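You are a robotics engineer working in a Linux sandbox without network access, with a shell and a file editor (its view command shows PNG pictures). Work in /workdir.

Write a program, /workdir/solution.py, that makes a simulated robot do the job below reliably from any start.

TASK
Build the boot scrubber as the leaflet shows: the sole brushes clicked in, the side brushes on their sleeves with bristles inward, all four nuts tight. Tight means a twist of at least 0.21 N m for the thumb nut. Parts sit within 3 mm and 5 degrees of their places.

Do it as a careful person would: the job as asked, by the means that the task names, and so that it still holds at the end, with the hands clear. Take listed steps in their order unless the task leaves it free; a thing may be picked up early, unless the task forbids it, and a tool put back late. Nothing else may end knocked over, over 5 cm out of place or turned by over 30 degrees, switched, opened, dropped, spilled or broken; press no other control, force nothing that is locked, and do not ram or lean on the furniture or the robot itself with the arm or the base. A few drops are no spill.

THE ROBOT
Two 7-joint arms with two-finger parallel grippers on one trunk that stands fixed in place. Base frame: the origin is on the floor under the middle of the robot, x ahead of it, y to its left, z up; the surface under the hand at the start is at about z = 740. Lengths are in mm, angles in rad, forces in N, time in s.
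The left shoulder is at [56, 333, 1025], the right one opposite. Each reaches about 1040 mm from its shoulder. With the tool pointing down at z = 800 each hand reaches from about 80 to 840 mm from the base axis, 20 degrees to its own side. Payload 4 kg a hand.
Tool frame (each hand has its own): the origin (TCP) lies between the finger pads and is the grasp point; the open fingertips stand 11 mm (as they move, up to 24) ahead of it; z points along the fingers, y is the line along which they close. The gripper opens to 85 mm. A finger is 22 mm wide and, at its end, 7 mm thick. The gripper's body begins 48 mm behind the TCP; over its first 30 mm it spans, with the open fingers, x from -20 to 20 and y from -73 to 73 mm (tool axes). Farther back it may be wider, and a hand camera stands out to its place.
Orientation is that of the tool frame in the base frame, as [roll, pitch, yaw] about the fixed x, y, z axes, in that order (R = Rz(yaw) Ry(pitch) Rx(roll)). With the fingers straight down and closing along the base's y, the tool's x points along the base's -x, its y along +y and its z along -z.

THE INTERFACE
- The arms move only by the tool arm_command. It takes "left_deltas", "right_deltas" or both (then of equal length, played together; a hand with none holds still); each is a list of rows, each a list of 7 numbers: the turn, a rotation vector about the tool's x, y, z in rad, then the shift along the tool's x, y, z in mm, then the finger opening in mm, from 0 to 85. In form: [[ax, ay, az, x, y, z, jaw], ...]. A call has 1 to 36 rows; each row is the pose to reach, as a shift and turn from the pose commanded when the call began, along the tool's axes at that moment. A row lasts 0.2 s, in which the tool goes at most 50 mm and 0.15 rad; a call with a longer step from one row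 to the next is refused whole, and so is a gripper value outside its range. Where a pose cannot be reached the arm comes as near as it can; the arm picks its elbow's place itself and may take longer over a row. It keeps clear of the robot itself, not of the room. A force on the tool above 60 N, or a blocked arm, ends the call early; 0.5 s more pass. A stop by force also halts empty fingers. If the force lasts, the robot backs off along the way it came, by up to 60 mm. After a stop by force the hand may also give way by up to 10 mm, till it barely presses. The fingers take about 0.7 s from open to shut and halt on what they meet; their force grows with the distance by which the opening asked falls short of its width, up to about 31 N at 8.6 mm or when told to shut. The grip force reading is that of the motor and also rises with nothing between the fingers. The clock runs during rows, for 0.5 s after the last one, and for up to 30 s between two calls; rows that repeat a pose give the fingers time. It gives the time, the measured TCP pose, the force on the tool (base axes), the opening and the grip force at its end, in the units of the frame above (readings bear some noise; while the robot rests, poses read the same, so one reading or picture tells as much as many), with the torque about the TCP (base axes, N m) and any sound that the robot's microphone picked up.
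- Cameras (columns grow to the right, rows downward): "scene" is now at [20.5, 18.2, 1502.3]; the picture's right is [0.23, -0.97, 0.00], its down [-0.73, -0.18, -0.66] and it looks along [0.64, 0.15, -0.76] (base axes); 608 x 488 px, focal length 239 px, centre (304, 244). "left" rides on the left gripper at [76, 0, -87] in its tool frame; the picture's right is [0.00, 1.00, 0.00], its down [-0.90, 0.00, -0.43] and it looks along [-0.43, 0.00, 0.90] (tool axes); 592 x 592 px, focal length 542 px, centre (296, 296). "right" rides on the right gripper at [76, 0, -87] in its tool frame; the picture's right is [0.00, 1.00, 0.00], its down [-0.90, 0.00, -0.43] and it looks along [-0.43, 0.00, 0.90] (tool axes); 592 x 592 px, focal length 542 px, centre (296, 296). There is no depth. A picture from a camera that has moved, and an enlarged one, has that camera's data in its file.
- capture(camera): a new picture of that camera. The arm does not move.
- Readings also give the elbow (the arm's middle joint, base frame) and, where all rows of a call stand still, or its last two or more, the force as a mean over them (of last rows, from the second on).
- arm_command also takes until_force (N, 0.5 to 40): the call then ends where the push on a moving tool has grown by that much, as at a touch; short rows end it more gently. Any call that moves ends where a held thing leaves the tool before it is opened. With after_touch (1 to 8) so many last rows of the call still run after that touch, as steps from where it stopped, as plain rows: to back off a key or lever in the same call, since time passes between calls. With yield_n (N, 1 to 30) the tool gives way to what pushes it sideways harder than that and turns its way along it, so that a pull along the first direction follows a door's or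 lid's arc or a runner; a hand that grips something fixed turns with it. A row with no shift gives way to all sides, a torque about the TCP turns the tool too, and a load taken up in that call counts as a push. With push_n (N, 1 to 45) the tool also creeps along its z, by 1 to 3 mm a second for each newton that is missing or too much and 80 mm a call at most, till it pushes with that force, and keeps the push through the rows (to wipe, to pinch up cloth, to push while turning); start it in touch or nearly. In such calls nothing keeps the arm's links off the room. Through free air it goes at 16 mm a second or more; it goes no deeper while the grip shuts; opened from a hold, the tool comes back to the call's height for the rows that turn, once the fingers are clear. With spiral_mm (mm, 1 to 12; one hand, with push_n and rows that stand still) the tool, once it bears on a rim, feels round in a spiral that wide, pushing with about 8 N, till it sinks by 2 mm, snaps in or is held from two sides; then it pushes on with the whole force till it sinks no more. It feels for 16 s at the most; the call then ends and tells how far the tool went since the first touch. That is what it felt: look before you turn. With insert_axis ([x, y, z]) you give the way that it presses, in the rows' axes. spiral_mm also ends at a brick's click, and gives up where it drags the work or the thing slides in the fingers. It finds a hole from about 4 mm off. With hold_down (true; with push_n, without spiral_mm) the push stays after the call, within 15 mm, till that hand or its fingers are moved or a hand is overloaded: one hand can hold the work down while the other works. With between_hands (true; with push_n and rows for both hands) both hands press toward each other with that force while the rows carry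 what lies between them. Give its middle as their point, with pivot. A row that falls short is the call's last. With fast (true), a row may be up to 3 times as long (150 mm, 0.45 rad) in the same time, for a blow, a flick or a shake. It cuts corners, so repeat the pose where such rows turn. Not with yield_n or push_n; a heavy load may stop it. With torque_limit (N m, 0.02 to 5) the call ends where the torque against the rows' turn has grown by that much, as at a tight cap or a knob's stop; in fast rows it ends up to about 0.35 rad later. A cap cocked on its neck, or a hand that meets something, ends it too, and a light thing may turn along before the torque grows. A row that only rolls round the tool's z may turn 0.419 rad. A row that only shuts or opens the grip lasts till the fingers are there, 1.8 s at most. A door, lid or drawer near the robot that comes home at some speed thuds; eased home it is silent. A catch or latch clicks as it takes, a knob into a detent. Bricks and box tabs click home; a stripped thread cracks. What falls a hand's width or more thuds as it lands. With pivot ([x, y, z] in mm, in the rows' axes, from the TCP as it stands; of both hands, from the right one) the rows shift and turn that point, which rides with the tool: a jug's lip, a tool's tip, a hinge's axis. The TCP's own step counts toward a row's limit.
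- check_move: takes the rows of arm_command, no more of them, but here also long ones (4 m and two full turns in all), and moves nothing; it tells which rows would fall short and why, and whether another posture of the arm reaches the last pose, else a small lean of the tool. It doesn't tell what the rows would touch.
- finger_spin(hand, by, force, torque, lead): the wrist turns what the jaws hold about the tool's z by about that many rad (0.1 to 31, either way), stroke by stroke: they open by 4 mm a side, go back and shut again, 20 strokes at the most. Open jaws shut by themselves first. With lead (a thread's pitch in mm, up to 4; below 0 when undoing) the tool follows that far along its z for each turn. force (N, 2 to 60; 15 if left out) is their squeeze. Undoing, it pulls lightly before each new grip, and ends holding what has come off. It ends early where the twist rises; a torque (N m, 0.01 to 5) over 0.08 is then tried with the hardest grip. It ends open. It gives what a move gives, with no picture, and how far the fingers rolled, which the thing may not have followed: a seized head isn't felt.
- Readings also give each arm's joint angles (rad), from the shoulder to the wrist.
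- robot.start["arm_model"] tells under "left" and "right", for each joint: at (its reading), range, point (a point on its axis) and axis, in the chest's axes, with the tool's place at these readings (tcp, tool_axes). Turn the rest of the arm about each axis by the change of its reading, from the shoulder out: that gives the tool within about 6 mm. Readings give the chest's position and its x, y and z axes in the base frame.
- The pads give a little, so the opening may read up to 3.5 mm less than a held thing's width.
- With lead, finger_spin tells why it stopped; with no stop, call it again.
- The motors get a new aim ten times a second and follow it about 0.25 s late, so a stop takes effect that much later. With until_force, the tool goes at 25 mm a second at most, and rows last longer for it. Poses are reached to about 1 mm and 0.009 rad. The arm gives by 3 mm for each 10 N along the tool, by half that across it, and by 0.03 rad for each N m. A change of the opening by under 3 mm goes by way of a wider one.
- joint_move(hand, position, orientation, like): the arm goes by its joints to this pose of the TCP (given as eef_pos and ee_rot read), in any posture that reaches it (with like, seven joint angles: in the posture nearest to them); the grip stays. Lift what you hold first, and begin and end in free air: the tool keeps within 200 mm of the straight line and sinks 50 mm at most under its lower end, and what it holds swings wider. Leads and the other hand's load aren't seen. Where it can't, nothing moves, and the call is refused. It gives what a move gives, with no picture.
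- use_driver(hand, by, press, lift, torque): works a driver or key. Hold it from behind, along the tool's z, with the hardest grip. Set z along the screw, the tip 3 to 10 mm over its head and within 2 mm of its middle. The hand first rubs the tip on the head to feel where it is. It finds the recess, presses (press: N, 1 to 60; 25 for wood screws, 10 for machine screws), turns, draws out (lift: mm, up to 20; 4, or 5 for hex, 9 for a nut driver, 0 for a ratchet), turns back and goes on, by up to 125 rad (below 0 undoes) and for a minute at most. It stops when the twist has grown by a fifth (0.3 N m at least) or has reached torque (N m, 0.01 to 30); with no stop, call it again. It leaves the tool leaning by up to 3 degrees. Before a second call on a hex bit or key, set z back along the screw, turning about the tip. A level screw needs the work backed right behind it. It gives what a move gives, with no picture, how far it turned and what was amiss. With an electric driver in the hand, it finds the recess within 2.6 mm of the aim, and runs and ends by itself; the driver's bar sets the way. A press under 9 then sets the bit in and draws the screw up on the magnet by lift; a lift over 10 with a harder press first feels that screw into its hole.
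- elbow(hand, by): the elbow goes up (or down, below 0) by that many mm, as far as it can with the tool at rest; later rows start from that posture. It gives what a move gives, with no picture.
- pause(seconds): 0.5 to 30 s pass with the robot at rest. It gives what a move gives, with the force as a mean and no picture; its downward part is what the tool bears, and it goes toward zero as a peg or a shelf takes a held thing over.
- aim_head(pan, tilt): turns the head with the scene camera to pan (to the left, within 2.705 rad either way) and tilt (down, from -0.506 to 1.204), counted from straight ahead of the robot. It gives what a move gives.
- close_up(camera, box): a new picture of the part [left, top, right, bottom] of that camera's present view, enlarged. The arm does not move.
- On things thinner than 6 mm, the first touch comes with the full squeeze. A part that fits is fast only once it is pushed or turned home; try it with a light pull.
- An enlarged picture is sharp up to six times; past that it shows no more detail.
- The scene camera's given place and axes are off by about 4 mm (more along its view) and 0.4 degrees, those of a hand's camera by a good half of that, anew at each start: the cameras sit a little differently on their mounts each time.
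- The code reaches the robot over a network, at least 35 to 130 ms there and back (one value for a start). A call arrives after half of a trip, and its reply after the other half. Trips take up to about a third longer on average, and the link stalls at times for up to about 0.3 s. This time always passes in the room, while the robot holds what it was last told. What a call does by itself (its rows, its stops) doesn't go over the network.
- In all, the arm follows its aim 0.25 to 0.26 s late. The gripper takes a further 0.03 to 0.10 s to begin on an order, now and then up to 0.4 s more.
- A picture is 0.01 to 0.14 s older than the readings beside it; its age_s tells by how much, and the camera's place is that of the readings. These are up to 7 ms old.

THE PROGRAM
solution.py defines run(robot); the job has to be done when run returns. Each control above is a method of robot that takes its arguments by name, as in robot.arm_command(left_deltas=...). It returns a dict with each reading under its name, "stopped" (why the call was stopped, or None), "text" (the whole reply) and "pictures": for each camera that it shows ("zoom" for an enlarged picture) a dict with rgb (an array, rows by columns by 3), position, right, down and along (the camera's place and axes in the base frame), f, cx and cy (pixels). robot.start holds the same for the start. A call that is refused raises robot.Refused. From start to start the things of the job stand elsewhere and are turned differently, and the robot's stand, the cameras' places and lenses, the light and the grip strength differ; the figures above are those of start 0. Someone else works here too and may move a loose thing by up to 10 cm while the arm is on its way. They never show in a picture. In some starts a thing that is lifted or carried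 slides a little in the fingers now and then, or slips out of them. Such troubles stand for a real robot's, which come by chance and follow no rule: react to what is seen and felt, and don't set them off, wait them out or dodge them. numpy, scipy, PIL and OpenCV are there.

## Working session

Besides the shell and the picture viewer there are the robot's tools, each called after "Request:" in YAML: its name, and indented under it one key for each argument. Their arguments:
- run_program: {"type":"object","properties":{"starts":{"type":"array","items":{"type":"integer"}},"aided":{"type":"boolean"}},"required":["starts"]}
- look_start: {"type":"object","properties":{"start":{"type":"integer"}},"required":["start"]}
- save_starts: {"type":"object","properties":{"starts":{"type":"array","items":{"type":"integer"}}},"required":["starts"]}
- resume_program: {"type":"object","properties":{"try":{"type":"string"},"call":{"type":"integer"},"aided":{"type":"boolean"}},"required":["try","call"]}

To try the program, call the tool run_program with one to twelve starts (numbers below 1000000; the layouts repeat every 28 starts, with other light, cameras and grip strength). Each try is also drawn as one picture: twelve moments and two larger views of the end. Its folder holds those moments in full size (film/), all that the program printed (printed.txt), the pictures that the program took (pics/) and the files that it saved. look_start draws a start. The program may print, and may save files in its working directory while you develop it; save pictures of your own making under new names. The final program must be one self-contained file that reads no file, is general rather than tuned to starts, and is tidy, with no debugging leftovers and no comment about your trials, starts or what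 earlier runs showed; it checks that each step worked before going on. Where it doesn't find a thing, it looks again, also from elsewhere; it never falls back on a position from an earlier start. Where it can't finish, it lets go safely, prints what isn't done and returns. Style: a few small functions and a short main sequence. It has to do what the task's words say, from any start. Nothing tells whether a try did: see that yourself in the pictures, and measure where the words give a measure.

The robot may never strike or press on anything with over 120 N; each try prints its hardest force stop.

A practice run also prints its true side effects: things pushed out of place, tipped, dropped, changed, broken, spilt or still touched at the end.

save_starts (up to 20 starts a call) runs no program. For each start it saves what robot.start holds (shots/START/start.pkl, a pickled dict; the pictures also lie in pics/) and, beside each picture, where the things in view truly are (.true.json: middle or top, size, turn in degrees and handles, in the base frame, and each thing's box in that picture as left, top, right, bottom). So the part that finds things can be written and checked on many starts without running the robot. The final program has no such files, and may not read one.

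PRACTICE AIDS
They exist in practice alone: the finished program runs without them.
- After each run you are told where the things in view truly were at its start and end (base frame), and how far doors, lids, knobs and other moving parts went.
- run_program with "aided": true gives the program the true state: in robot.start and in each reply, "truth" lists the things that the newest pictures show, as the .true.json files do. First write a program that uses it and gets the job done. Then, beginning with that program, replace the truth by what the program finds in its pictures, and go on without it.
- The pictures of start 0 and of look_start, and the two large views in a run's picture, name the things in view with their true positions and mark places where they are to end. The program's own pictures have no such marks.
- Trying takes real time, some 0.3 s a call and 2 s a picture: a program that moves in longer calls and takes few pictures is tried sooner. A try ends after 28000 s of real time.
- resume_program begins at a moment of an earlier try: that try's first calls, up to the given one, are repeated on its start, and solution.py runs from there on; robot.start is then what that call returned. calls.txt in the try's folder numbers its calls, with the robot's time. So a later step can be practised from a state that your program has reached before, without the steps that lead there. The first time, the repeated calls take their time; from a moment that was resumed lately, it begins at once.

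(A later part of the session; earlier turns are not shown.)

```bash
cd /workdir && ls dev runs && wc -l dev/*.py && cat dev/mk.sh
```

```text
dev:
ba.py
ba0.pkl
c1.py
e1.py
e2.py
e3.py
lib0.py
log.py
mk.sh
p1_geom.py
p2_things.py
p3_vision.py
p4_arm.py
p5_plan.py
p6_job.py
reach.py
t.py
th.py
tp.py
tv.py
util.py
vis0.py

runs:
002_start1
004_start0
005_start0
006_start0
007_start0
008_start13
008_start17
008_start20
008_start26
008_start4
008_start7
   31 dev/ba.py
   48 dev/c1.py
   34 dev/e1.py
   52 dev/e2.py
   52 dev/e3.py
   53 dev/lib0.py
   71 dev/log.py
  101 dev/p1_geom.py
  106 dev/p2_things.py
  204 dev/p3_vision.py
  181 dev/p4_arm.py
  238 dev/p5_plan.py
  253 dev/p6_job.py
   11 dev/reach.py
    7 dev/t.py
   24 dev/th.py
   39 dev/tp.py
   29 dev/tv.py
   33 dev/util.py
   62 dev/vis0.py
 1629 total
#!/bin/sh
# mk.sh [extra files]  -> solution.py
cd /workdir/dev && cat p1_geom.py p2_things.py p3_vision.py p4_arm.py p5_plan.py p6_job.py "$@" > ../solution.py && python -m py_compile ../solution.py && wc -l ../solution.py
```

```bash
cd /workdir && cat dev/p1_geom.py dev/p2_things.py dev/p3_vision.py
```

```text
"""Builds the boot scrubber: sole brushes, sleeves, side brushes, thumb nuts. Lengths in mm, angles in rad."""
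from dataclasses import dataclass, field, replace
from itertools import product

import cv2
import numpy as np
from scipy.optimize import least_squares
from scipy.spatial import KDTree
from scipy.spatial.transform import Rotation

PI = np.pi
TABLE = 740.0
OVER_POSTS, LOOK_HEIGHT = TABLE + 134, TABLE + 175
WORK_AREA = ((230, -720), (1050, 720))
UPPER_ARM, FOREARM, HAND = 420.9, 314.4, 309.5
HOME_JOINTS = [-0.74, 0.4, 0.0, 1.7, 0.0, 1.05, 0.0]
NUT_TORQUE, THREAD_PITCH = 0.3, 1.25


class Trouble(Exception):
    """A step did not work out."""


# ---------------------------------------------------------------- geometry

def frame(shift=(0, 0, 0), turn=(0, 0, 0)):
    pose = np.eye(4)
    pose[:3, :3] = cv2.Rodrigues(np.array(turn, float))[0]
    pose[:3, 3] = shift
    return pose


def flat(x, y, z, yaw=0.0):
    return frame((x, y, z), (0, 0, yaw))


def apply(pose, points):
    return np.asarray(points, float) @ pose[:3, :3].T + pose[:3, 3]


def raised(pose, height):
    return flat(0, 0, height) @ pose


def distance(pose, other):
    return np.linalg.norm(pose[:3, 3] - other[:3, 3])


def unit(vector):
    return vector / (np.linalg.norm(vector) + 1e-9)


def wrap(angle):
    return (angle + PI) % (2 * PI) - PI


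def tool_pose(point, heading, lean=(0, 0)):
    """Fingers down, the camera looking toward the heading, then leaned about the tool's x and y."""
    return flat(*point, heading) @ np.diag([-1.0, 1, -1, 1]) @ frame(turn=(*lean, 0))


def heading_and_lean(pose):
    """The inverse of tool_pose."""
    up = -pose[:3, 2]
    swing = unit(np.cross([0, 0, 1], up)) * np.arccos(np.clip(up[2], -1, 1))
    level = frame(turn=-swing) @ pose
    return np.arctan2(-level[0, 1], level[1, 1]), (level[:3, :3].T @ swing)[:2]


def fingertip(opening):
    """How far the fingertips stand ahead of the TCP."""
    return np.sqrt(57.15 ** 2 - (opening / 2 - 5.2) ** 2) - 32.6


def prism(outline, low, high):
    """A convex solid, given as points round its foot and its top."""
    return np.array([[*point, z] for z in (low, high) for point in outline], float)


def box(length, width, low, high, x=0, y=0):
    corners = np.array([[1, 1], [-1, 1], [-1, -1], [1, -1], [1, 1]]) * [length / 2, width / 2] + [x, y]
    sides = [np.linspace(a, b, int(np.linalg.norm(b - a) / 9) + 1, endpoint=False)
             for a, b in zip(corners, corners[1:])]
    return prism(np.vstack(sides), low, high)


def cylinder(diameter, low, high, x=0, y=0):
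    angles = np.linspace(0, 2 * PI, 36, endpoint=False)
    return prism(np.c_[np.cos(angles), np.sin(angles)] * diameter / 2 + [x, y], low, high)


def grown(solid, margin):
    middle, half = solid.mean(0), np.ptp(solid, axis=0) / 2 + 1e-6
    return middle + (solid - middle) * np.maximum(1 + margin / half, 0)


def filled(solid):
    """Points all through a solid."""
    middle, size = solid.mean(0), np.ptp(solid, axis=0)
    layers = product(np.linspace(1, 0.2, int(min(size[:2]) / 20) + 1), np.linspace(-1, 1, int(size[2] / 14) + 2))
    return np.vstack([middle + (solid[:len(solid) // 2] - middle) * [across, across, up] for across, up in layers])


# ---------------------------------------------------------------- the things

@dataclass(eq=False)
class Kind:
    name: str
    body: np.ndarray
    colour: str
    marks: list = field(default_factory=list)      # (points, colour) that tell it from other things
    faces: list = field(default_factory=list)      # (outline on its top or foot, colour within, colour without)
    bristles: list = field(default_factory=list)
    bulk: list = field(default_factory=list)       # further solids to keep clear of
    rests: list = field(default_factory=lambda: [np.eye(4)])
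    twins: list = field(default_factory=lambda: [np.eye(4)])    # turns that leave it as it is
    holds: list = field(default_factory=list)
    width: float = 0                               # between the fingers
    entry: float = 0                               # height over its seat at which it first meets its place
    let_go: float = 0                              # height over its seat at which it is let go

    def __post_init__(self):
        self.cloud = np.vstack([filled(solid) for solid in (self.body, *self.bristles, *self.bulk)])
        self.size = np.ptp(self.body, axis=0).max()
        self.round = len(self.twins) > 2


@dataclass(eq=False)
class Hold:
    """A way to grip, as poses of the tool in the thing's frame. Closing fingers square a thing that they meet aslant."""
    cost: float
    meeting: np.ndarray
    closed: np.ndarray
    opening: float
    upright: bool


@dataclass(eq=False)
class Thing:
    kind: Kind
    pose: np.ndarray

    @property
    def cloud(self):
        return apply(self.pose, self.kind.cloud)

    @property
    def solids(self):
        return [apply(self.pose, solid) for solid in (self.kind.body, *self.kind.bristles)]

    @property
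    def middle(self):
        return apply(self.pose, self.kind.body.mean(0))


def holes(diameter, height, colour, spots=((0, 0),)):
    return [(cylinder(diameter, z, z, *spot), "any", colour) for z in (0, height) for spot in spots]


def holds(width, heights, pitches=(0,), headings=(0,), shifts=(0,), rolls=(0,)):
    """Grips with the fingertips at those heights over a thing's foot, the cheapest first."""
    found = []
    for height, heading, shift, pitch, roll in product(heights, headings, shifts, np.radians(pitches), np.radians(rolls)):
        opening = width + 13 + 50 * abs(roll)
        tips = flat(shift, 0, max(height, 3 + 11 * abs(np.sin(pitch)) + (opening / 2 + 7) * abs(roll)))
        tool = tool_pose((0, 0, 0), heading, (0, pitch)) @ frame((0, 0, -fingertip(width)))
        cost = 5 * abs(pitch) + 8 * abs(roll) + abs(shift) / 20 + abs(height - heights[0]) / 10
        found.append(Hold(cost, tips @ frame(turn=(roll, 0, 0)) @ tool, tips @ tool, opening, pitch == 0))
    return sorted(found, key=lambda hold: hold.cost)


def round_twins(height):
    ends = [np.eye(4), frame((0, 0, height), (0, PI, 0))]
    return [end @ flat(0, 0, 0, yaw) for end in ends for yaw in np.arange(16) * PI / 8]


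HALF_TURN = [np.eye(4), flat(0, 0, 0, PI)]
BRUSH_LEANS = dict(pitches=(0, 12, 24, 36, 48), rolls=(0, -8, 8, -15, 15), shifts=(0, -25, 25))
POSTS = list(product((-92, 92), (-66, 66)))

PLATE = Kind("plate", box(240, 210, 0, 7), "green", twins=HALF_TURN,
             bulk=[box(130, 174, 9, 15)] + [cylinder(8, 9, 119, x, y) for x, y in POSTS])
POST = Kind("post", cylinder(8, 0, 119), "any", twins=round_twins(119), width=8,
            holds=holds(8, (66, 107)))
BOARD = Kind("peg board", box(250, 70, 0, 8), "wood", bulk=[box(195, 8, 8, 24)])
# The leaflet is known by its dark picture of the scrubber from above.
LEAFLET = Kind("leaflet", box(118, 103, 0, 0, 128, 64.5), "ink", bulk=[box(420, 297, -15, 0, 0, 148)],
               marks=[(np.vstack([box(36, 1, 0, 0, 128, y) for y in (48, 81)]), "green"),
                      (np.vstack([box(1, 70, 0, 0, x, 64.5) for x in (83, 173)]), "wood")],
               rests=[frame(turn=(1.1, 0, 0))])
SOLE = Kind("sole brush", box(119.5, 31.7, 0.3, 19.7), "wood", bristles=[box(112, 28, 20, 45)],
            marks=[(box(96, 12, 32, 38), "dark")], twins=HALF_TURN,
            width=32, holds=holds(32, (11, 15), **BRUSH_LEANS), entry=7)
SLEEVE = Kind("sleeve", cylinder(19.9, 0.4, 49.6), "red", faces=holes(9.4, 49, "red"), twins=round_twins(50),
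              rests=[np.eye(4), frame((-25, 0, 10), (0, PI / 2, 0))],
              width=20, holds=holds(20, [36], (0, 15, 30, 45, 55, -45, -55)), entry=110, let_go=9.5)
SIDE = Kind("side brush", box(190, 28, 0, 44, y=-14), "wood", bristles=[box(108, 28, 6, 38, y=14)],
            marks=[(box(90, 10, 20, 30, y=14), "ink"), (box(180, 18, 44, 44, y=-14), "wood")],
            faces=[(box(190, 28, 44, 44, y=-14), "wood", "any"), *holes(10, 44, "wood", ((-66, -14), (66, -14)))],
            width=56, holds=holds(56, [22], headings=(0, PI), **BRUSH_LEANS), entry=60)
NUT = Kind("nut", cylinder(29.6, 0.3, 15.7), "yellow", faces=holes(9, 16, "yellow"), twins=round_twins(16),
           width=30, holds=holds(30, [4], (0, 12, 24, 36, 48)), entry=16, let_go=7.5)

# Where the parts belong, in the plate's frame and in the leaflet's order.
PLACES = ([Thing(SOLE, flat(0, y, 9)) for y in (-66, 0, 66)] + [Thing(SLEEVE, flat(x, y, 9)) for x, y in POSTS]
          + [Thing(SIDE, flat(78 * side, 0, 59, side * PI / 2)) for side in (-1, 1)]
          + [Thing(NUT, flat(x, y, 103)) for x, y in POSTS])


# ---------------------------------------------------------------- seeing

def camera_pose(picture):
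    pose = np.eye(4)
    pose[:3] = np.column_stack([picture[key] for key in ("right", "down", "along", "position")])
    return pose


class View:
    """A white-balanced picture, sorted into colours, with its camera."""

    def __init__(self, picture, pose):
        self.pose, self.f = pose, picture["f"]
        self.centre = np.array([picture["cx"], picture["cy"]]) - 0.5
        pixels = picture["rgb"][::4, ::4].reshape(-1, 3).astype(float)
        greys = pixels[np.ptp(pixels, axis=1) <= 0.3 * pixels.max(1)]
        white = np.median(greys[greys.sum(1) >= np.percentile(greys.sum(1), 70)], axis=0)
        self.rgb = (picture["rgb"] / (white + 1)).astype(np.float32)
        hue, saturation, value = cv2.split(cv2.cvtColor(cv2.GaussianBlur(self.rgb, (0, 0), 0.7), cv2.COLOR_RGB2HSV))
        warm = (hue > 15) & (hue < 62) & (saturation > 0.3) & (value > 0.2)
        self.colours = {
            "any": value >= 0,
            "dark": value < 0.28,
            "ink": (saturation > 0.22) | (value < 0.4),
            "green": (hue > 85) & (hue < 168) & (saturation > 0.13) & (value > 0.08) & (value < 0.8),
            "red": ((hue < 14) | (hue > 345)) & (saturation > 0.4) & (value > 0.15),
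            "wood": warm,
            "yellow": warm & (hue + 30 * saturation > 55.5),
        }
        self.hidden = np.zeros(value.shape, np.uint8)

    def project(self, points):
        local = (points - self.pose[:3, 3]) @ self.pose[:3, :3]
        return self.centre + self.f * local[..., :2] / np.maximum(local[..., 2:], 20)

    def read(self, mask, points, beyond=False):
        """The mask's value where the points show."""
        column, row = np.moveaxis(np.floor(self.project(points) + 0.5).astype(int), -1, 0)
        within = (column >= 0) & (row >= 0) & (column < mask.shape[1]) & (row < mask.shape[0])
        return np.where(within, mask[row * within, column * within], beyond)

    def shade(self, mask, solids):
        for solid in solids:
            cv2.fillConvexPoly(mask, cv2.convexHull(self.project(solid).round().astype(np.int32)), 1)
        return mask


def sample(image, pixels):
    return cv2.remap(image.astype(np.float32), pixels.astype(np.float32), None, cv2.INTER_LINEAR)


def silhouette(view, solid):
    """Points of a solid along its outline in the picture, and the outline's outward normals there."""
    pixels = view.project(solid)
    start = cv2.convexHull(pixels.astype(np.float32), returnPoints=False)[:, 0]
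    end = np.roll(start, -1)
    steps = pixels[end] - pixels[start]
    lengths = np.linalg.norm(steps, axis=1) + 1e-9
    ends = np.cumsum(lengths)
    along = np.linspace(0, ends[-1], int(np.clip(ends[-1] / 5, 30, 300)), endpoint=False)
    side = np.searchsorted(ends, along, "right")
    share = ((ends[side] - along) / lengths[side])[:, None]
    return share * solid[start[side]] + (1 - share) * solid[end[side]], (steps / lengths[:, None])[side, ::-1] * [1, -1]


def find_edges(view, pixels, normals, within, without, reach):
    """For each pixel, how far along its normal one colour gives way to the other (NaN if nowhere near)."""
    offsets = np.arange(-reach - 4, reach + 4.1, 0.5)
    lines = pixels[:, None] + offsets[:, None] * normals[:, None]
    inner, outer = sample(within, lines), sample(without, lines)
    rgb = sum(sample(view.rgb, lines + aside * normals[:, None, ::-1] * [1, -1]) for aside in (-1, 0, 1)) / 3
    strength = (np.linalg.norm(rgb[:, 9:-7] - rgb[:, 7:-9], axis=2) * np.exp(-0.5 * (offsets[8:-8] / (reach + 1)) ** 2)
                * np.minimum(inner[:, 3:-13], inner[:, 1:-15]) * np.minimum(outer[:, 13:-3], outer[:, 15:-1]))
    best = strength.argmax(1) + 8
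    slopes = np.diff(rgb[np.arange(len(pixels))[:, None], best[:, None] + np.arange(-4, 5)], axis=1)
    weights = np.maximum((slopes * slopes[:, 2:6].sum(1, keepdims=True)).sum(2), 0) ** 2 + 1e-15
    found = offsets[best] + weights @ np.arange(-1.75, 2, 0.5) / weights.sum(1)
    return np.where(strength.max(1) > 0.025, found, np.nan)


def match_outline(view, kind, pose, reach):
    """The kind's outline points that should show, with their normals and the pixels of the edges near them."""
    colours, matches = view.colours, []
    reach = int(2 + reach * view.f / distance(pose, view.pose))
    covered = view.shade(view.hidden.copy(), Thing(kind, pose).solids[1:])
    outlines = [(kind.body, colours[kind.colour], ~colours[kind.colour] & ~colours["dark"], covered)]
    for face, within, without in kind.faces:
        if unit(view.pose[:3, 3] - apply(pose, face.mean(0))) @ pose[:3, 2] * (1 if face[0, 2] else -1) > 0.4:
            outlines.append((face, colours[within], colours[without], view.hidden))
    for solid, within, without, hidden in outlines:
        points, normals = silhouette(view, apply(pose, solid))
        pixels = view.project(points)
        pixels += find_edges(view, pixels, normals, within, without, reach)[:, None] * normals
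        matches.append(np.c_[apply(np.linalg.inv(pose), points), normals, pixels][view.read(hidden, points, 1) == 0])
    return np.vstack(matches)


def misses(view, pose, matches):
    """In pixels, how far each outline point lies from its edge; large where it has none."""
    gaps = ((view.project(apply(pose, matches[:, :3])) - matches[:, 5:]) * matches[:, 3:5]).sum(1)
    return np.nan_to_num(gaps, nan=50)


def fit_outline(views, kind, place, spread, reach):
    """Finds the numbers, each about 0 give or take its spread, for which the pose place(numbers, view) fits.

    Also returns the share of the outline that bears them out, in the worst of the views.
    """
    def gaps(scaled):
        return [misses(view, place(scaled * spread, view), found) for view, found in zip(views, matches)]

    def residuals(scaled):
        miss = np.concatenate(gaps(scaled)) / (0.6 + near)
        return np.r_[(0.6 + near) * np.sign(miss) * np.sqrt(np.log1p(miss ** 2)), scaled]

    best = np.zeros(len(spread))
    for near in reach * np.array([1, 0.6, 0.3, 0.12, 0.05]):
        matches = [match_outline(view, kind, place(best * spread, view), near) for view in views]
        best = least_squares(residuals, best, x_scale="jac", max_nfev=12).x
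    hits = [abs(gap) < 1 + 0.4 * view.f / distance(place(best * spread, view), view.pose)
            for view, gap in zip(views, gaps(best))]
    return best * spread, min(hit.sum() / max(len(hit), 12) for hit in hits)


def refine(views, thing, reach=8.0, rise=0.01):
    """The better pose of a thing that rests about `rise` or less above or below it, and how well that fits."""
    def place(numbers, _=None):
        return flat(*thing.pose[:3, 3] + numbers[:3], numbers[3]) @ flat(*-thing.pose[:3, 3]) @ thing.pose

    numbers, support = fit_outline(views, thing.kind, place, np.array([reach, reach, rise, reach / 50]), reach)
    return place(numbers), support


def candidates(view, kind, rest, area):
    """Poses within the area (two corners) at which the kind's colours show, the likeliest first."""
    margin = np.clip(kind.size / 30, 3.5, 8)
    own = view.colours[kind.colour] | (view.colours["dark"] | view.colours["wood"] if kind.bristles else False)
    probes = [(points, view.colours[colour]) for points, colour in kind.marks] + [(grown(kind.body, -margin), own)]
    grid = np.mgrid[area[0][0]:area[1][0]:margin, area[0][1]:area[1][1]:margin, TABLE:TABLE + 1].reshape(3, -1).T
    grid = grid[view.read(own, grid + [0, 0, apply(rest, kind.body.mean(0))[2]])]
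    ranked = []
    for yaw in [0] if kind.round and rest[2, 2] > 0.9 else np.arange(0, 2 * PI, 0.2 if kind.round else 0.09):
        pose = flat(0, 0, 0, yaw) @ rest
        spots, score = grid - apply(pose, kind.body.mean(0)) * [1, 1, 0], np.ones(len(grid))
        for points, mask in probes:
            score = score * view.read(mask, spots[:, None] + apply(pose, points[::len(points) // 24 + 1])).mean(1)
            spots, score = spots[score > 0.5], score[score > 0.5]
        alone = 1 - view.read(own, spots[:, None] + apply(pose, grown(kind.body, margin)), True).mean(1)
        coloured = view.read(view.colours[kind.colour], spots[:, None] + apply(pose, grown(kind.body, -2))).mean(1)
        ranks = score ** 2 * alone * np.minimum(4 * coloured, 1)
        ranked += [(rank, spot, pose) for rank, spot in zip(ranks, spots) if rank > 0.12]
    return [Thing(kind, flat(*spot) @ pose) for _, spot, pose in sorted(ranked, key=lambda entry: -entry[0])]


def apart(view, things, limit):
    """The first so many of the things that don't lie over an earlier one in the picture."""
    kept, taken = [], view.hidden.copy()
    middles = np.array([thing.middle for thing in things]).reshape(-1, 3)
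    while len(kept) < limit and len(free := np.flatnonzero(view.read(taken, middles, 1) == 0)):
        kept.append(things[free[0]])
        view.shade(taken, kept[-1].solids[:1])
    return kept


def detect(view, kind, area, count, rise):
    """Up to so many things of a kind in a picture, the surest first."""
    fits = [refine([view], thing, rise=rise)
            for rest in kind.rests for thing in apart(view, candidates(view, kind, rest, area), count + 3)]
    fits.sort(key=lambda fit: -fit[1])
    return apart(view, [Thing(kind, pose) for pose, support in fits if support > 0.62], count)


def table_view(robot, correction):
    """One sharp picture of the whole table, pieced together from close-ups of the scene camera."""
    whole, scale = robot.capture(camera="scene")["pictures"]["scene"], 2.6
    mosaic = {key: whole[key] * scale for key in ("f", "cx", "cy")}
    mosaic["rgb"] = cv2.resize(whole["rgb"], None, fx=scale, fy=scale, interpolation=cv2.INTER_CUBIC)
    view = View(whole, camera_pose(whole) @ correction)
    for y in (420, -420, 0):
        corners = view.project(np.array([(x, y + side, z) for x, z in ((270, TABLE), (980, 850)) for side in (-280, 280)]))
        corners = corners.clip(0, whole["rgb"].shape[1::-1])
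        part = robot.close_up(camera="scene", box=[*map(int, corners.min(0)), *map(int, corners.max(0))])["pictures"]["zoom"]
        zoom = mosaic["f"] / part["f"]
        shift = [mosaic[key] - 0.5 - zoom * (part[key] - 0.5) for key in ("cx", "cy")]
        cv2.warpAffine(part["rgb"], np.c_[np.eye(2) * zoom, shift], mosaic["rgb"].shape[1::-1], mosaic["rgb"],
                       borderMode=cv2.BORDER_TRANSPARENT)
    return View(mosaic, view.pose)


def calibrate(views, plate, plate_slack, mount_slack):
    """The plate's pose and the correction to the camera's mount with which the pictures agree."""
    def moved(numbers):
        return plate.pose @ flat(*numbers[:2], 0, numbers[2])

    def place(numbers, view):
        return view.pose @ frame(numbers[3:6], numbers[6:]) @ np.linalg.inv(view.pose) @ moved(numbers)

    spread = np.r_[plate_slack * np.array([1, 1, 0.005]), mount_slack * np.array([.5, .5, 1, .001, .001, .001])]
    numbers, support = fit_outline(views, plate.kind, place, spread, 15)
    if support < 0.5:
        raise Trouble("the plate is not where it was")
    return moved(numbers), np.linalg.inv(frame(numbers[3:6], numbers[6:]))
```

```bash
cd /workdir && cat dev/p4_arm.py dev/p5_plan.py
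```

```text
# ---------------------------------------------------------------- arms

def hand_boxes(opening):
    """Corners of boxes round half of the hand (y > 0), in the tool's frame: finger, knuckle, body, cameras."""
    tip, y = fingertip(opening), opening / 2
    return np.array([[(-11, y, tip - 6), (11, y + 7, tip)], [(-11, y, tip - 37), (11, y + 13, tip - 6)],
                     [(-20, 12, -48), (20, y + 28, tip - 37)], [(-20, 0, -78), (20, 73, -48)],
                     [(-46, 0, -350), (46, 46, -78)], [(37, 0, -112), (80, 17, -84)], [(30, 0, -190), (86, 46, -145)]])


def hand_solids(opening):
    return [np.array(list(product(*corners.T))) * [1, side, 1] for corners in hand_boxes(opening) for side in (1, -1)]


def clearance(tool, opening, points):
    """How near the hand comes to the points (30 at most)."""
    local = (points - tool[:3, 3]) @ tool[:3, :3]
    local[:, 1] = abs(local[:, 1])
    local = local[(abs(local[:, 0] - 20) < 96) & (local[:, 1] < 103) & (local[:, 2] < 55), None]
    low, high = hand_boxes(opening).transpose(1, 0, 2)
    return np.linalg.norm(local - local.clip(low, high), axis=2).min(initial=30)


def backed(tool, height):
    """The tool drawn back along its fingers till its TCP is at that height."""
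    return tool @ frame((0, 0, (height - tool[2, 3]) / tool[2, 2]))


class Arm:
    def __init__(self, robot, side):
        self.robot, self.side = robot, side
        self.sign = 1 if side == "left" else -1
        self.shoulder = np.array([60, 330 * self.sign, 1025])
        self.reply = robot.start
        self.mount = np.linalg.inv(self.pose) @ camera_pose(robot.start["pictures"][side])
        self.jaw, self.parked, self.calibrated = 85, False, False
        self.held, self.hold = None, None    # the Thing is posed in the tool's frame
        self.heard = ""

    def read(self, name):
        return self.reply[f"{self.side}_{name}"]

    @property
    def pose(self):
        return frame(self.read("eef_pos"), Rotation.from_euler("xyz", self.read("ee_rot")).as_rotvec())

    def call(self, control, **arguments):
        """Returns why the call was stopped, or None."""
        try:
            self.reply = getattr(self.robot, control)(**arguments)
        except self.robot.Refused as refusal:
            raise Trouble(f"{control} was refused: {refusal}") from refusal
        self.heard += "".join(line for line in self.reply["text"].splitlines() if line.startswith("heard"))
        if self.held and not self.holds(self.held.kind):
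            name, self.held = self.held.kind.name, None
            raise Trouble(f"a {name} slipped from the fingers")
        return self.reply["stopped"]

    def holds(self, kind):
        return abs(self.read("width") - kind.width) < 3.5

    def play(self, rows, **options):
        self.parked = False
        rows = [[*map(float, row), float(self.jaw)] for row in rows]
        return self.call("arm_command", **{f"{self.side}_deltas": rows}, **options)

    def grip(self, opening):
        self.jaw, self.held = opening, None
        self.play([np.zeros(6)])

    def posture(self, pose):
        """Shoulder-to-wrist distance, the arm's bearing, and the wrist's bend and roll with the elbow up."""
        to_wrist = apply(pose, (0, 0, -HAND)) - self.shoulder
        span, along = np.linalg.norm(to_wrist), unit(to_wrist)
        run = np.clip((UPPER_ARM ** 2 - FOREARM ** 2 + span ** 2) / (2 * span), 0, UPPER_ARM)
        elbow = run * along + np.sqrt(UPPER_ARM ** 2 - run ** 2) * unit([0, 0, 1] - along[2] * along)
        forearm = unit(to_wrist - elbow) @ pose[:3, :3]
        return span, np.arctan2(along[1], along[0]), np.arccos(forearm[2]), np.arctan2(-forearm[1], forearm[0])

    def strain(self, pose):
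        """A cost of the pose for this arm, infinite beyond its reach."""
        span, _, bend, roll = self.posture(pose)
        if 280 < span < 724 and 0.4 < bend < 1.95 and abs(roll) < 2.8:
            return max(span - 680, 0) / 40 + span / 2000 + (roll / 2.8) ** 4 + abs(roll) / 20
        return np.inf

    def facing(self, point):
        """The heading that leaves the last joint in the middle of its range."""
        return np.arctan2(*(point - self.shoulder)[1::-1]) + PI

    def line(self, target, step):
        """Poses along a straight line to the target, turning the way that the last joint allows."""
        start = self.pose
        (heading0, lean0), (heading1, lean1) = heading_and_lean(start), heading_and_lean(target)
        _, bearing, _, roll = self.posture(target)
        expected = bearing - self.posture(start)[1] - roll + self.sign * self.read("joint angles")[6]
        turn = wrap(heading1 - heading0)
        if abs(turn) > 0.3 or distance(start, target) > 100:
            turn = expected + wrap(turn - expected)
        shift = target[:3, 3] - start[:3, 3]
        count = int(max(np.linalg.norm(shift) / step, np.hypot(turn, np.linalg.norm(lean1 - lean0)) / 0.13)) + 1
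        return [tool_pose(start[:3, 3] + t * shift, heading0 + t * turn, lean0 + t * (lean1 - lean0))
                for t in np.arange(1, count + 1) / count]

    def follow(self, poses, **options):
        """Returns why the move was stopped, or None."""
        base = self.pose
        for first in range(0, len(poses), 36):
            deltas = [np.linalg.inv(base) @ pose for pose in poses[first:first + 36]]
            if self.play([[*cv2.Rodrigues(d[:3, :3])[0].ravel(), *d[:3, 3]] for d in deltas], **options):
                return self.reply["stopped"]
            base = base @ deltas[-1]
        return None

    def feel(self, target, speed, force):
        """Moves at so many mm a second till it meets something; tells whether it did."""
        return bool(self.follow(self.line(target, speed / 5), until_force=force))

    def move(self, target, step=40.0, adjust=lambda pose: pose):
        stopped = self.follow([adjust(pose) for pose in self.line(target, step)])
        self.call("pause", seconds=0.5)
        if stopped or distance(self.pose, adjust(target)) > 10:
            raise Trouble(f"the {self.side} arm did not arrive: {stopped}")

    def settle(self, target):
        for _ in range(4):
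            self.move(target, 15)
            if distance(self.pose, target) < 0.5:
                return

    def lifted(self, pose):
        """The pose, raised where need be till the hand and its load pass over the posts."""
        points = np.vstack([*hand_solids(self.jaw)[:2], *(self.held.solids if self.held else [])])
        return raised(pose, max(OVER_POSTS - apply(pose, points)[:, 2].min(), 0))

    def rise(self):
        if distance(self.pose, self.lifted(self.pose)) > 3:
            self.move(self.lifted(self.pose), 20)

    def travel(self, target, fence):
        """Goes over the things on the table, and turns only this side of the fence (an x)."""
        self.rise()
        for pose in (self.pose, target):
            if pose[0, 3] > fence + 5:
                self.move(tool_pose((fence, *pose[1:3, 3]), heading_and_lean(pose)[0]), adjust=self.lifted)
        self.move(target, adjust=self.lifted)

    def park(self, fence):
        """Out of the scene camera's view and the other arm's way, with the elbow up."""
        home = tool_pose((400, 640 * self.sign, 1000), PI + 0.74 * self.sign)
        if self.parked:
            return
        self.call("pause", seconds=0.5)
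        here = self.pose
        try:
            self.travel(tool_pose((min(here[0, 3], 480), here[1, 3], max(here[2, 3], 980)), heading_and_lean(here)[0]), fence)
            self.travel(home, fence)
        except Trouble:
            self.rise()
        if not self.held and abs(np.array(self.read("joint angles")) - HOME_JOINTS).max() > 0.6:
            self.call("joint_move", hand=self.side, position=home[:3, 3].tolist(), like=HOME_JOINTS,
                      orientation=Rotation.from_matrix(home[:3, :3]).as_euler("xyz").tolist())
        self.parked = True

    def look(self):
        view = View(self.robot.capture(camera=self.side)["pictures"][self.side], self.pose @ self.mount)
        view.shade(view.hidden, [apply(self.pose, grown(solid, 0.7)) for solid in hand_solids(self.read("width"))[:6]])
        return view

    def viewpoint(self, point, heading, far, obstacles, aside=0.0, pitch=0.0):
        """The pose nearest to the wishes from which the hand's camera has the point in view, or None."""
        found = []
        for turn, tilt, roll in product((0, -0.4, 0.4, -0.9, 0.9), np.arange(0, 1, 0.22), (0, -0.25, 0.25, -0.5, 0.5)):
            tool = tool_pose((0, 0, 0), heading + turn, (roll, tilt))
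            tool[:3, 3] = point - apply(tool @ self.mount, (aside, -0.15 * far, far))
            if tool[2, 3] > OVER_POSTS + 20 and self.strain(tool) < 1.6:
                found.append((abs(turn) + abs(tilt - pitch) + 1.5 * abs(roll), tool))
        found.sort(key=lambda entry: entry[0])
        return next((tool for _, tool in found if clearance(tool, 85, obstacles) > 25), None)


# ---------------------------------------------------------------- the table and what is on it

class Job:
    def __init__(self, robot):
        self.robot = robot
        self.arms = [Arm(robot, "left"), Arm(robot, "right")]
        self.head_correction = np.eye(4)
        self.plate, self.extent, self.surveyed = None, None, False
        self.fixtures, self.loose = [], []
        self.filled, self.tight = [], []

    def at(self, place, height=0.0):
        return Thing(place.kind, raised(self.plate.pose @ place.pose, height))

    def open_places(self, kind=None):
        return [place for place in PLACES if place not in self.filled and kind in (None, place.kind)]

    @property
    def built(self):
        """The plate, with what is on it counted as hiding its outline."""
        return replace(PLATE, bristles=[solid for place in self.filled for solid in place.solids])

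    @property
    def fence(self):
        """The x up to which a hand may turn freely in front of the leaflet."""
        tall = [thing.cloud[thing.cloud[:, 2] > OVER_POSTS - 10, 0].min() for thing in self.fixtures if thing.kind is LEAFLET]
        return min(tall, default=np.inf) - 110

    def obstacles(self, *but):
        things = [self.plate, *self.fixtures, *self.loose, *map(self.at, self.filled)]
        return np.vstack([thing.cloud for thing in things if thing not in but])

    def use(self, arm):
        for other in self.arms:
            if other is not arm:
                other.park(self.fence)
        return arm


def find_plate(job, view):
    found = detect(view, job.built, WORK_AREA, 1, rise=1.0)
    if not found:
        return False
    pose = found[0].pose
    if job.plate and pose[:2, 0] @ job.plate.pose[:2, 0] < 0:
        pose = pose @ flat(0, 0, 0, PI)
    job.plate = Thing(PLATE, raised(pose, TABLE - pose[2, 3]))
    return True


def survey(job):
    """Parks the arms and finds everything anew with the scene camera."""
    for arm in job.arms:
        arm.park(job.fence)
    for pan in (0, 0.25, -0.25):
        job.robot.aim_head(pan=pan, tilt=0.95)
        view = table_view(job.robot, job.head_correction)
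        if find_plate(job, view):
            break
    else:
        raise Trouble("the plate is not to be seen")
    if all(arm.calibrated for arm in job.arms):
        measure_plate(job)
        correction = calibrate([view], Thing(job.built, job.plate.pose), 0.001, 2)[1]
        job.head_correction, view.pose = job.head_correction @ correction, view.pose @ correction
    job.fixtures = detect(view, LEAFLET, WORK_AREA, 1, rise=0.1) + detect(view, BOARD, WORK_AREA, 1, rise=0.1)
    job.loose = []
    add_loose(job, view, rise=0.1)
    job.surveyed = True
    if job.extent is None:
        points = job.obstacles(*job.fixtures[:1])[:, :2]
        job.extent = np.array([points.min(0), points.max(0)])


def add_loose(job, view, rise):
    """Adds the parts in a picture that aren't yet known, and aren't just drawn on the leaflet."""
    view.shade(view.hidden, [solid for thing in [*job.loose, *map(job.at, job.filled)] for solid in thing.solids[:1]])
    drawn = view.shade(np.zeros_like(view.hidden), [apply(thing.pose, LEAFLET.bulk[0]) for thing in job.fixtures if thing.kind is LEAFLET])
    for kind in (SIDE, SOLE, SLEEVE, NUT):
        missing = len(job.open_places(kind)) - sum(thing.kind is kind for thing in job.loose)
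        if missing > 0:
            found = detect(view, kind, WORK_AREA, missing + 1, rise)
            job.loose += [thing for thing in found if not view.read(drawn, np.r_[thing.middle[:2], TABLE])][:missing]


def search(job, kind):
    """Looks the table over with the hand cameras till a part of this kind turns up."""
    low, high = job.extent + [[0], [0]]
    spots = [np.array([x, y, TABLE]) for y in np.linspace(low[1], high[1], 5) for x in np.linspace(low[0] + 50, high[0], 3)]
    for spot in [job.plate.middle, *spots]:
        arm = job.arms[int(spot[1] < 0)]
        tool = arm.viewpoint(spot, arm.facing(spot), 420, job.obstacles(), pitch=0.4)
        if tool is not None:
            job.use(arm).travel(tool, job.fence)
            add_loose(job, arm.look(), rise=1.5)
            if any(thing.kind is kind for thing in job.loose):
                return
    raise Trouble(f"no {kind.name} is to be found")


def plate_views(job, arm, wishes):
    """Pictures of the plate, each wished as a turn of the hand, a distance, a shift aside and a pitch."""
    views = []
    for turn, far, aside, pitch in wishes:
        tool = arm.viewpoint(job.plate.middle, arm.facing(job.plate.middle) + turn, far, job.obstacles(), aside, pitch)
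        if tool is not None:
            job.use(arm).travel(tool, job.fence)
            views.append(arm.look())
    if len(views) < len(wishes) * 0.6:
        raise Trouble(f"the {arm.side} hand can't get a view of the plate")
    return views


def calibrate_hand(job, arm):
    views = plate_views(job, arm, [(-2.2, 400, 70, 0), (-1.4, 300, -50, 0.4), (-0.4, 420, -90, 0),
                                   (0.4, 300, 50, 0.2), (1.4, 400, 90, 0.5), (2.2, 310, -50, 0)])
    job.plate.pose, correction = calibrate(views, job.plate, 10, 1)
    arm.mount, arm.calibrated = arm.mount @ correction, True


def measure_plate(job):
    arm = job.arms[int(job.plate.middle[1] < 0)]
    check_plate(job, plate_views(job, arm, [(-0.8, 380, 0, 0.2), (0.8, 380, 0, 0.2)]), reach=15)


def check_plate(job, views, reach=3.0):
    pose, support = refine(views, Thing(job.built, job.plate.pose), reach)
    if support < 0.5:
        raise Trouble("the plate is not where it was")
    job.plate.pose = pose


# ---------------------------------------------------------------- planning

@dataclass
class Grip:
    cost: float
    arm: Arm
    hold: Hold
    twin: np.ndarray


def best_grip(arm, thing, hold, obstacles, picking):
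    """The cheapest turn in which the arm can take up (or put down) the thing in this hold, or None."""
    reachable, own = [], thing.cloud
    for twin in thing.kind.twins:
        tool = thing.pose @ twin @ (hold.meeting if picking else hold.closed)
        if tool[2, 2] < -0.5 and abs(tool[2, 1]) < 0.3:
            over = raised(tool, OVER_POSTS - thing.pose[2, 3])
            poses = [tool, over, backed(tool, LOOK_HEIGHT)][:2 + picking]
            reachable.append((max(map(arm.strain, poses)), twin, poses))
    best, hand = None, np.vstack(hand_solids(hold.opening))
    for strain, twin, poses in sorted(reachable, key=lambda entry: entry[0]):
        if strain == np.inf or best and best.cost < strain + 0.1:
            break
        room = min(clearance(pose, hold.opening, obstacles) for pose in poses)
        if room > 3 and clearance(poses[0], hold.opening, own) > 1 and apply(poses[0], hand)[:, 2].min() > own[:, 2].min() + 1.5:
            cost = strain + 8 / room - 8 / 30
            best = best if best and best.cost < cost else Grip(cost, arm, hold, twin)
    return best


def direct_plan(job, thing, place):
    """The cheapest (cost, grip to take up, grip to put down) with the fingers straight down, or None."""
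    best, obstacles = None, job.obstacles(thing)
    for hold, arm in product([hold for hold in thing.kind.holds if hold.upright], job.arms):
        if best and best[0] < hold.cost + 0.8:
            break
        pick = best_grip(arm, thing, hold, obstacles, True)
        put = pick and best_grip(arm, job.at(place, place.kind.let_go), hold, obstacles, False)
        if put and (not best or hold.cost + pick.cost + put.cost < best[0]):
            best = (hold.cost + pick.cost + put.cost, pick, put)
    return best


def free_spots(job, thing, obstacles):
    """Poses on the table with room for the thing to stand, the roomiest and handiest first."""
    low, high = job.extent + np.array([[1], [-1]]) * thing.kind.size / 2
    grid = np.mgrid[low[0]:min(high[0], job.fence + 30, 740):25, low[1]:high[1]:25].reshape(2, -1).T
    room = KDTree(obstacles[:, :2]).query(grid)[0] - thing.kind.size / 2
    cost = 200 / room.clip(1, 70) + np.hypot(grid[:, 0] - 560, grid[:, 1] - thing.middle[1] / 2) / 200
    yaws = [0] if thing.kind.round else np.arange(8) * PI / 4
    return [flat(*grid[k], TABLE, yaw) for k in np.argsort(cost) if room[k] > 8 for yaw in yaws]


def find_spot(job, thing, grip, obstacles, places):
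    """A spot to put the thing down in this grip, from where it can go to one of the places (if any are given)."""
    for pose in free_spots(job, thing, obstacles):
        spot = Thing(thing.kind, pose)
        put = best_grip(grip.arm, spot, grip.hold, obstacles, False)
        if put and any(best_grip(arm, spot, thing.kind.holds[0], obstacles, True) for arm in job.arms):
            if not places or any(direct_plan(job, spot, place) for place in places):
                return spot, put
    return None


def relay_plan(job, thing, places=(), keep_free=()):
    """A grip that takes the thing up in any hold, a better spot for it and the grip there, or None."""
    obstacles, picks = job.obstacles(thing), []
    for hold, arm in product(thing.kind.holds, job.arms):
        if len(picks) < 8 and (pick := best_grip(arm, thing, hold, obstacles, True)):
            picks.append(pick)
    for pick in sorted(picks, key=lambda pick: pick.cost + pick.hold.cost):
        if found := find_spot(job, thing, pick, np.vstack([obstacles, *keep_free]), places):
            return pick, *found
    return None


def plate_strain(job, pose):
    """The cost of the open place that is hardest to reach, were the plate there."""
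    def strain(place):
        tool = pose @ place.pose @ place.kind.holds[0].closed
        over = raised(tool, OVER_POSTS - TABLE - place.pose[2, 3])
        return min(arm.strain(tool_pose(over[:3, 3], arm.facing(over[:3, 3]))) for arm in job.arms)

    return max(strain(place) for place in PLACES if place not in (job.tight if place.kind is NUT else job.filled))


def pull_plan(job):
    """The best pull by a post, straight away from the plate's middle: the post, the shift, the ground swept, what is on it."""
    plans = []
    for (x, y), length in product(POSTS, range(30, 260, 20)):
        post = Thing(POST, job.plate.pose @ flat(x, y, 0))
        shift = flat(*length * unit((post.middle - job.plate.middle) * [1, 1, 0]))
        strain, end = plate_strain(job, shift @ job.plate.pose), apply(shift @ job.plate.pose, PLATE.body)
        if strain == np.inf or (end[:, :2] < job.extent[0] - 20).any() or (end[:, :2] > job.extent[1] + 20).any():
            continue
        swept = np.vstack([job.plate.cloud + share * shift[:3, 3] for share in (0, 0.5, 1)])
        ground = KDTree(swept[:, :2])
        in_way = [thing for thing in job.fixtures + job.loose
                  if ground.query(thing.cloud[:, :2])[0].min() < 25 and (thing.middle - job.plate.middle) @ shift[:3, 3] > -40 * length]
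        if all(thing in job.loose for thing in in_way):
            plans.append((length / 60 + strain + 1.5 * len(in_way), post, shift, swept, in_way))
    if not plans:
        raise Trouble("the plate can't be brought within reach")
    return min(plans, key=lambda plan: plan[0])[1:]
```

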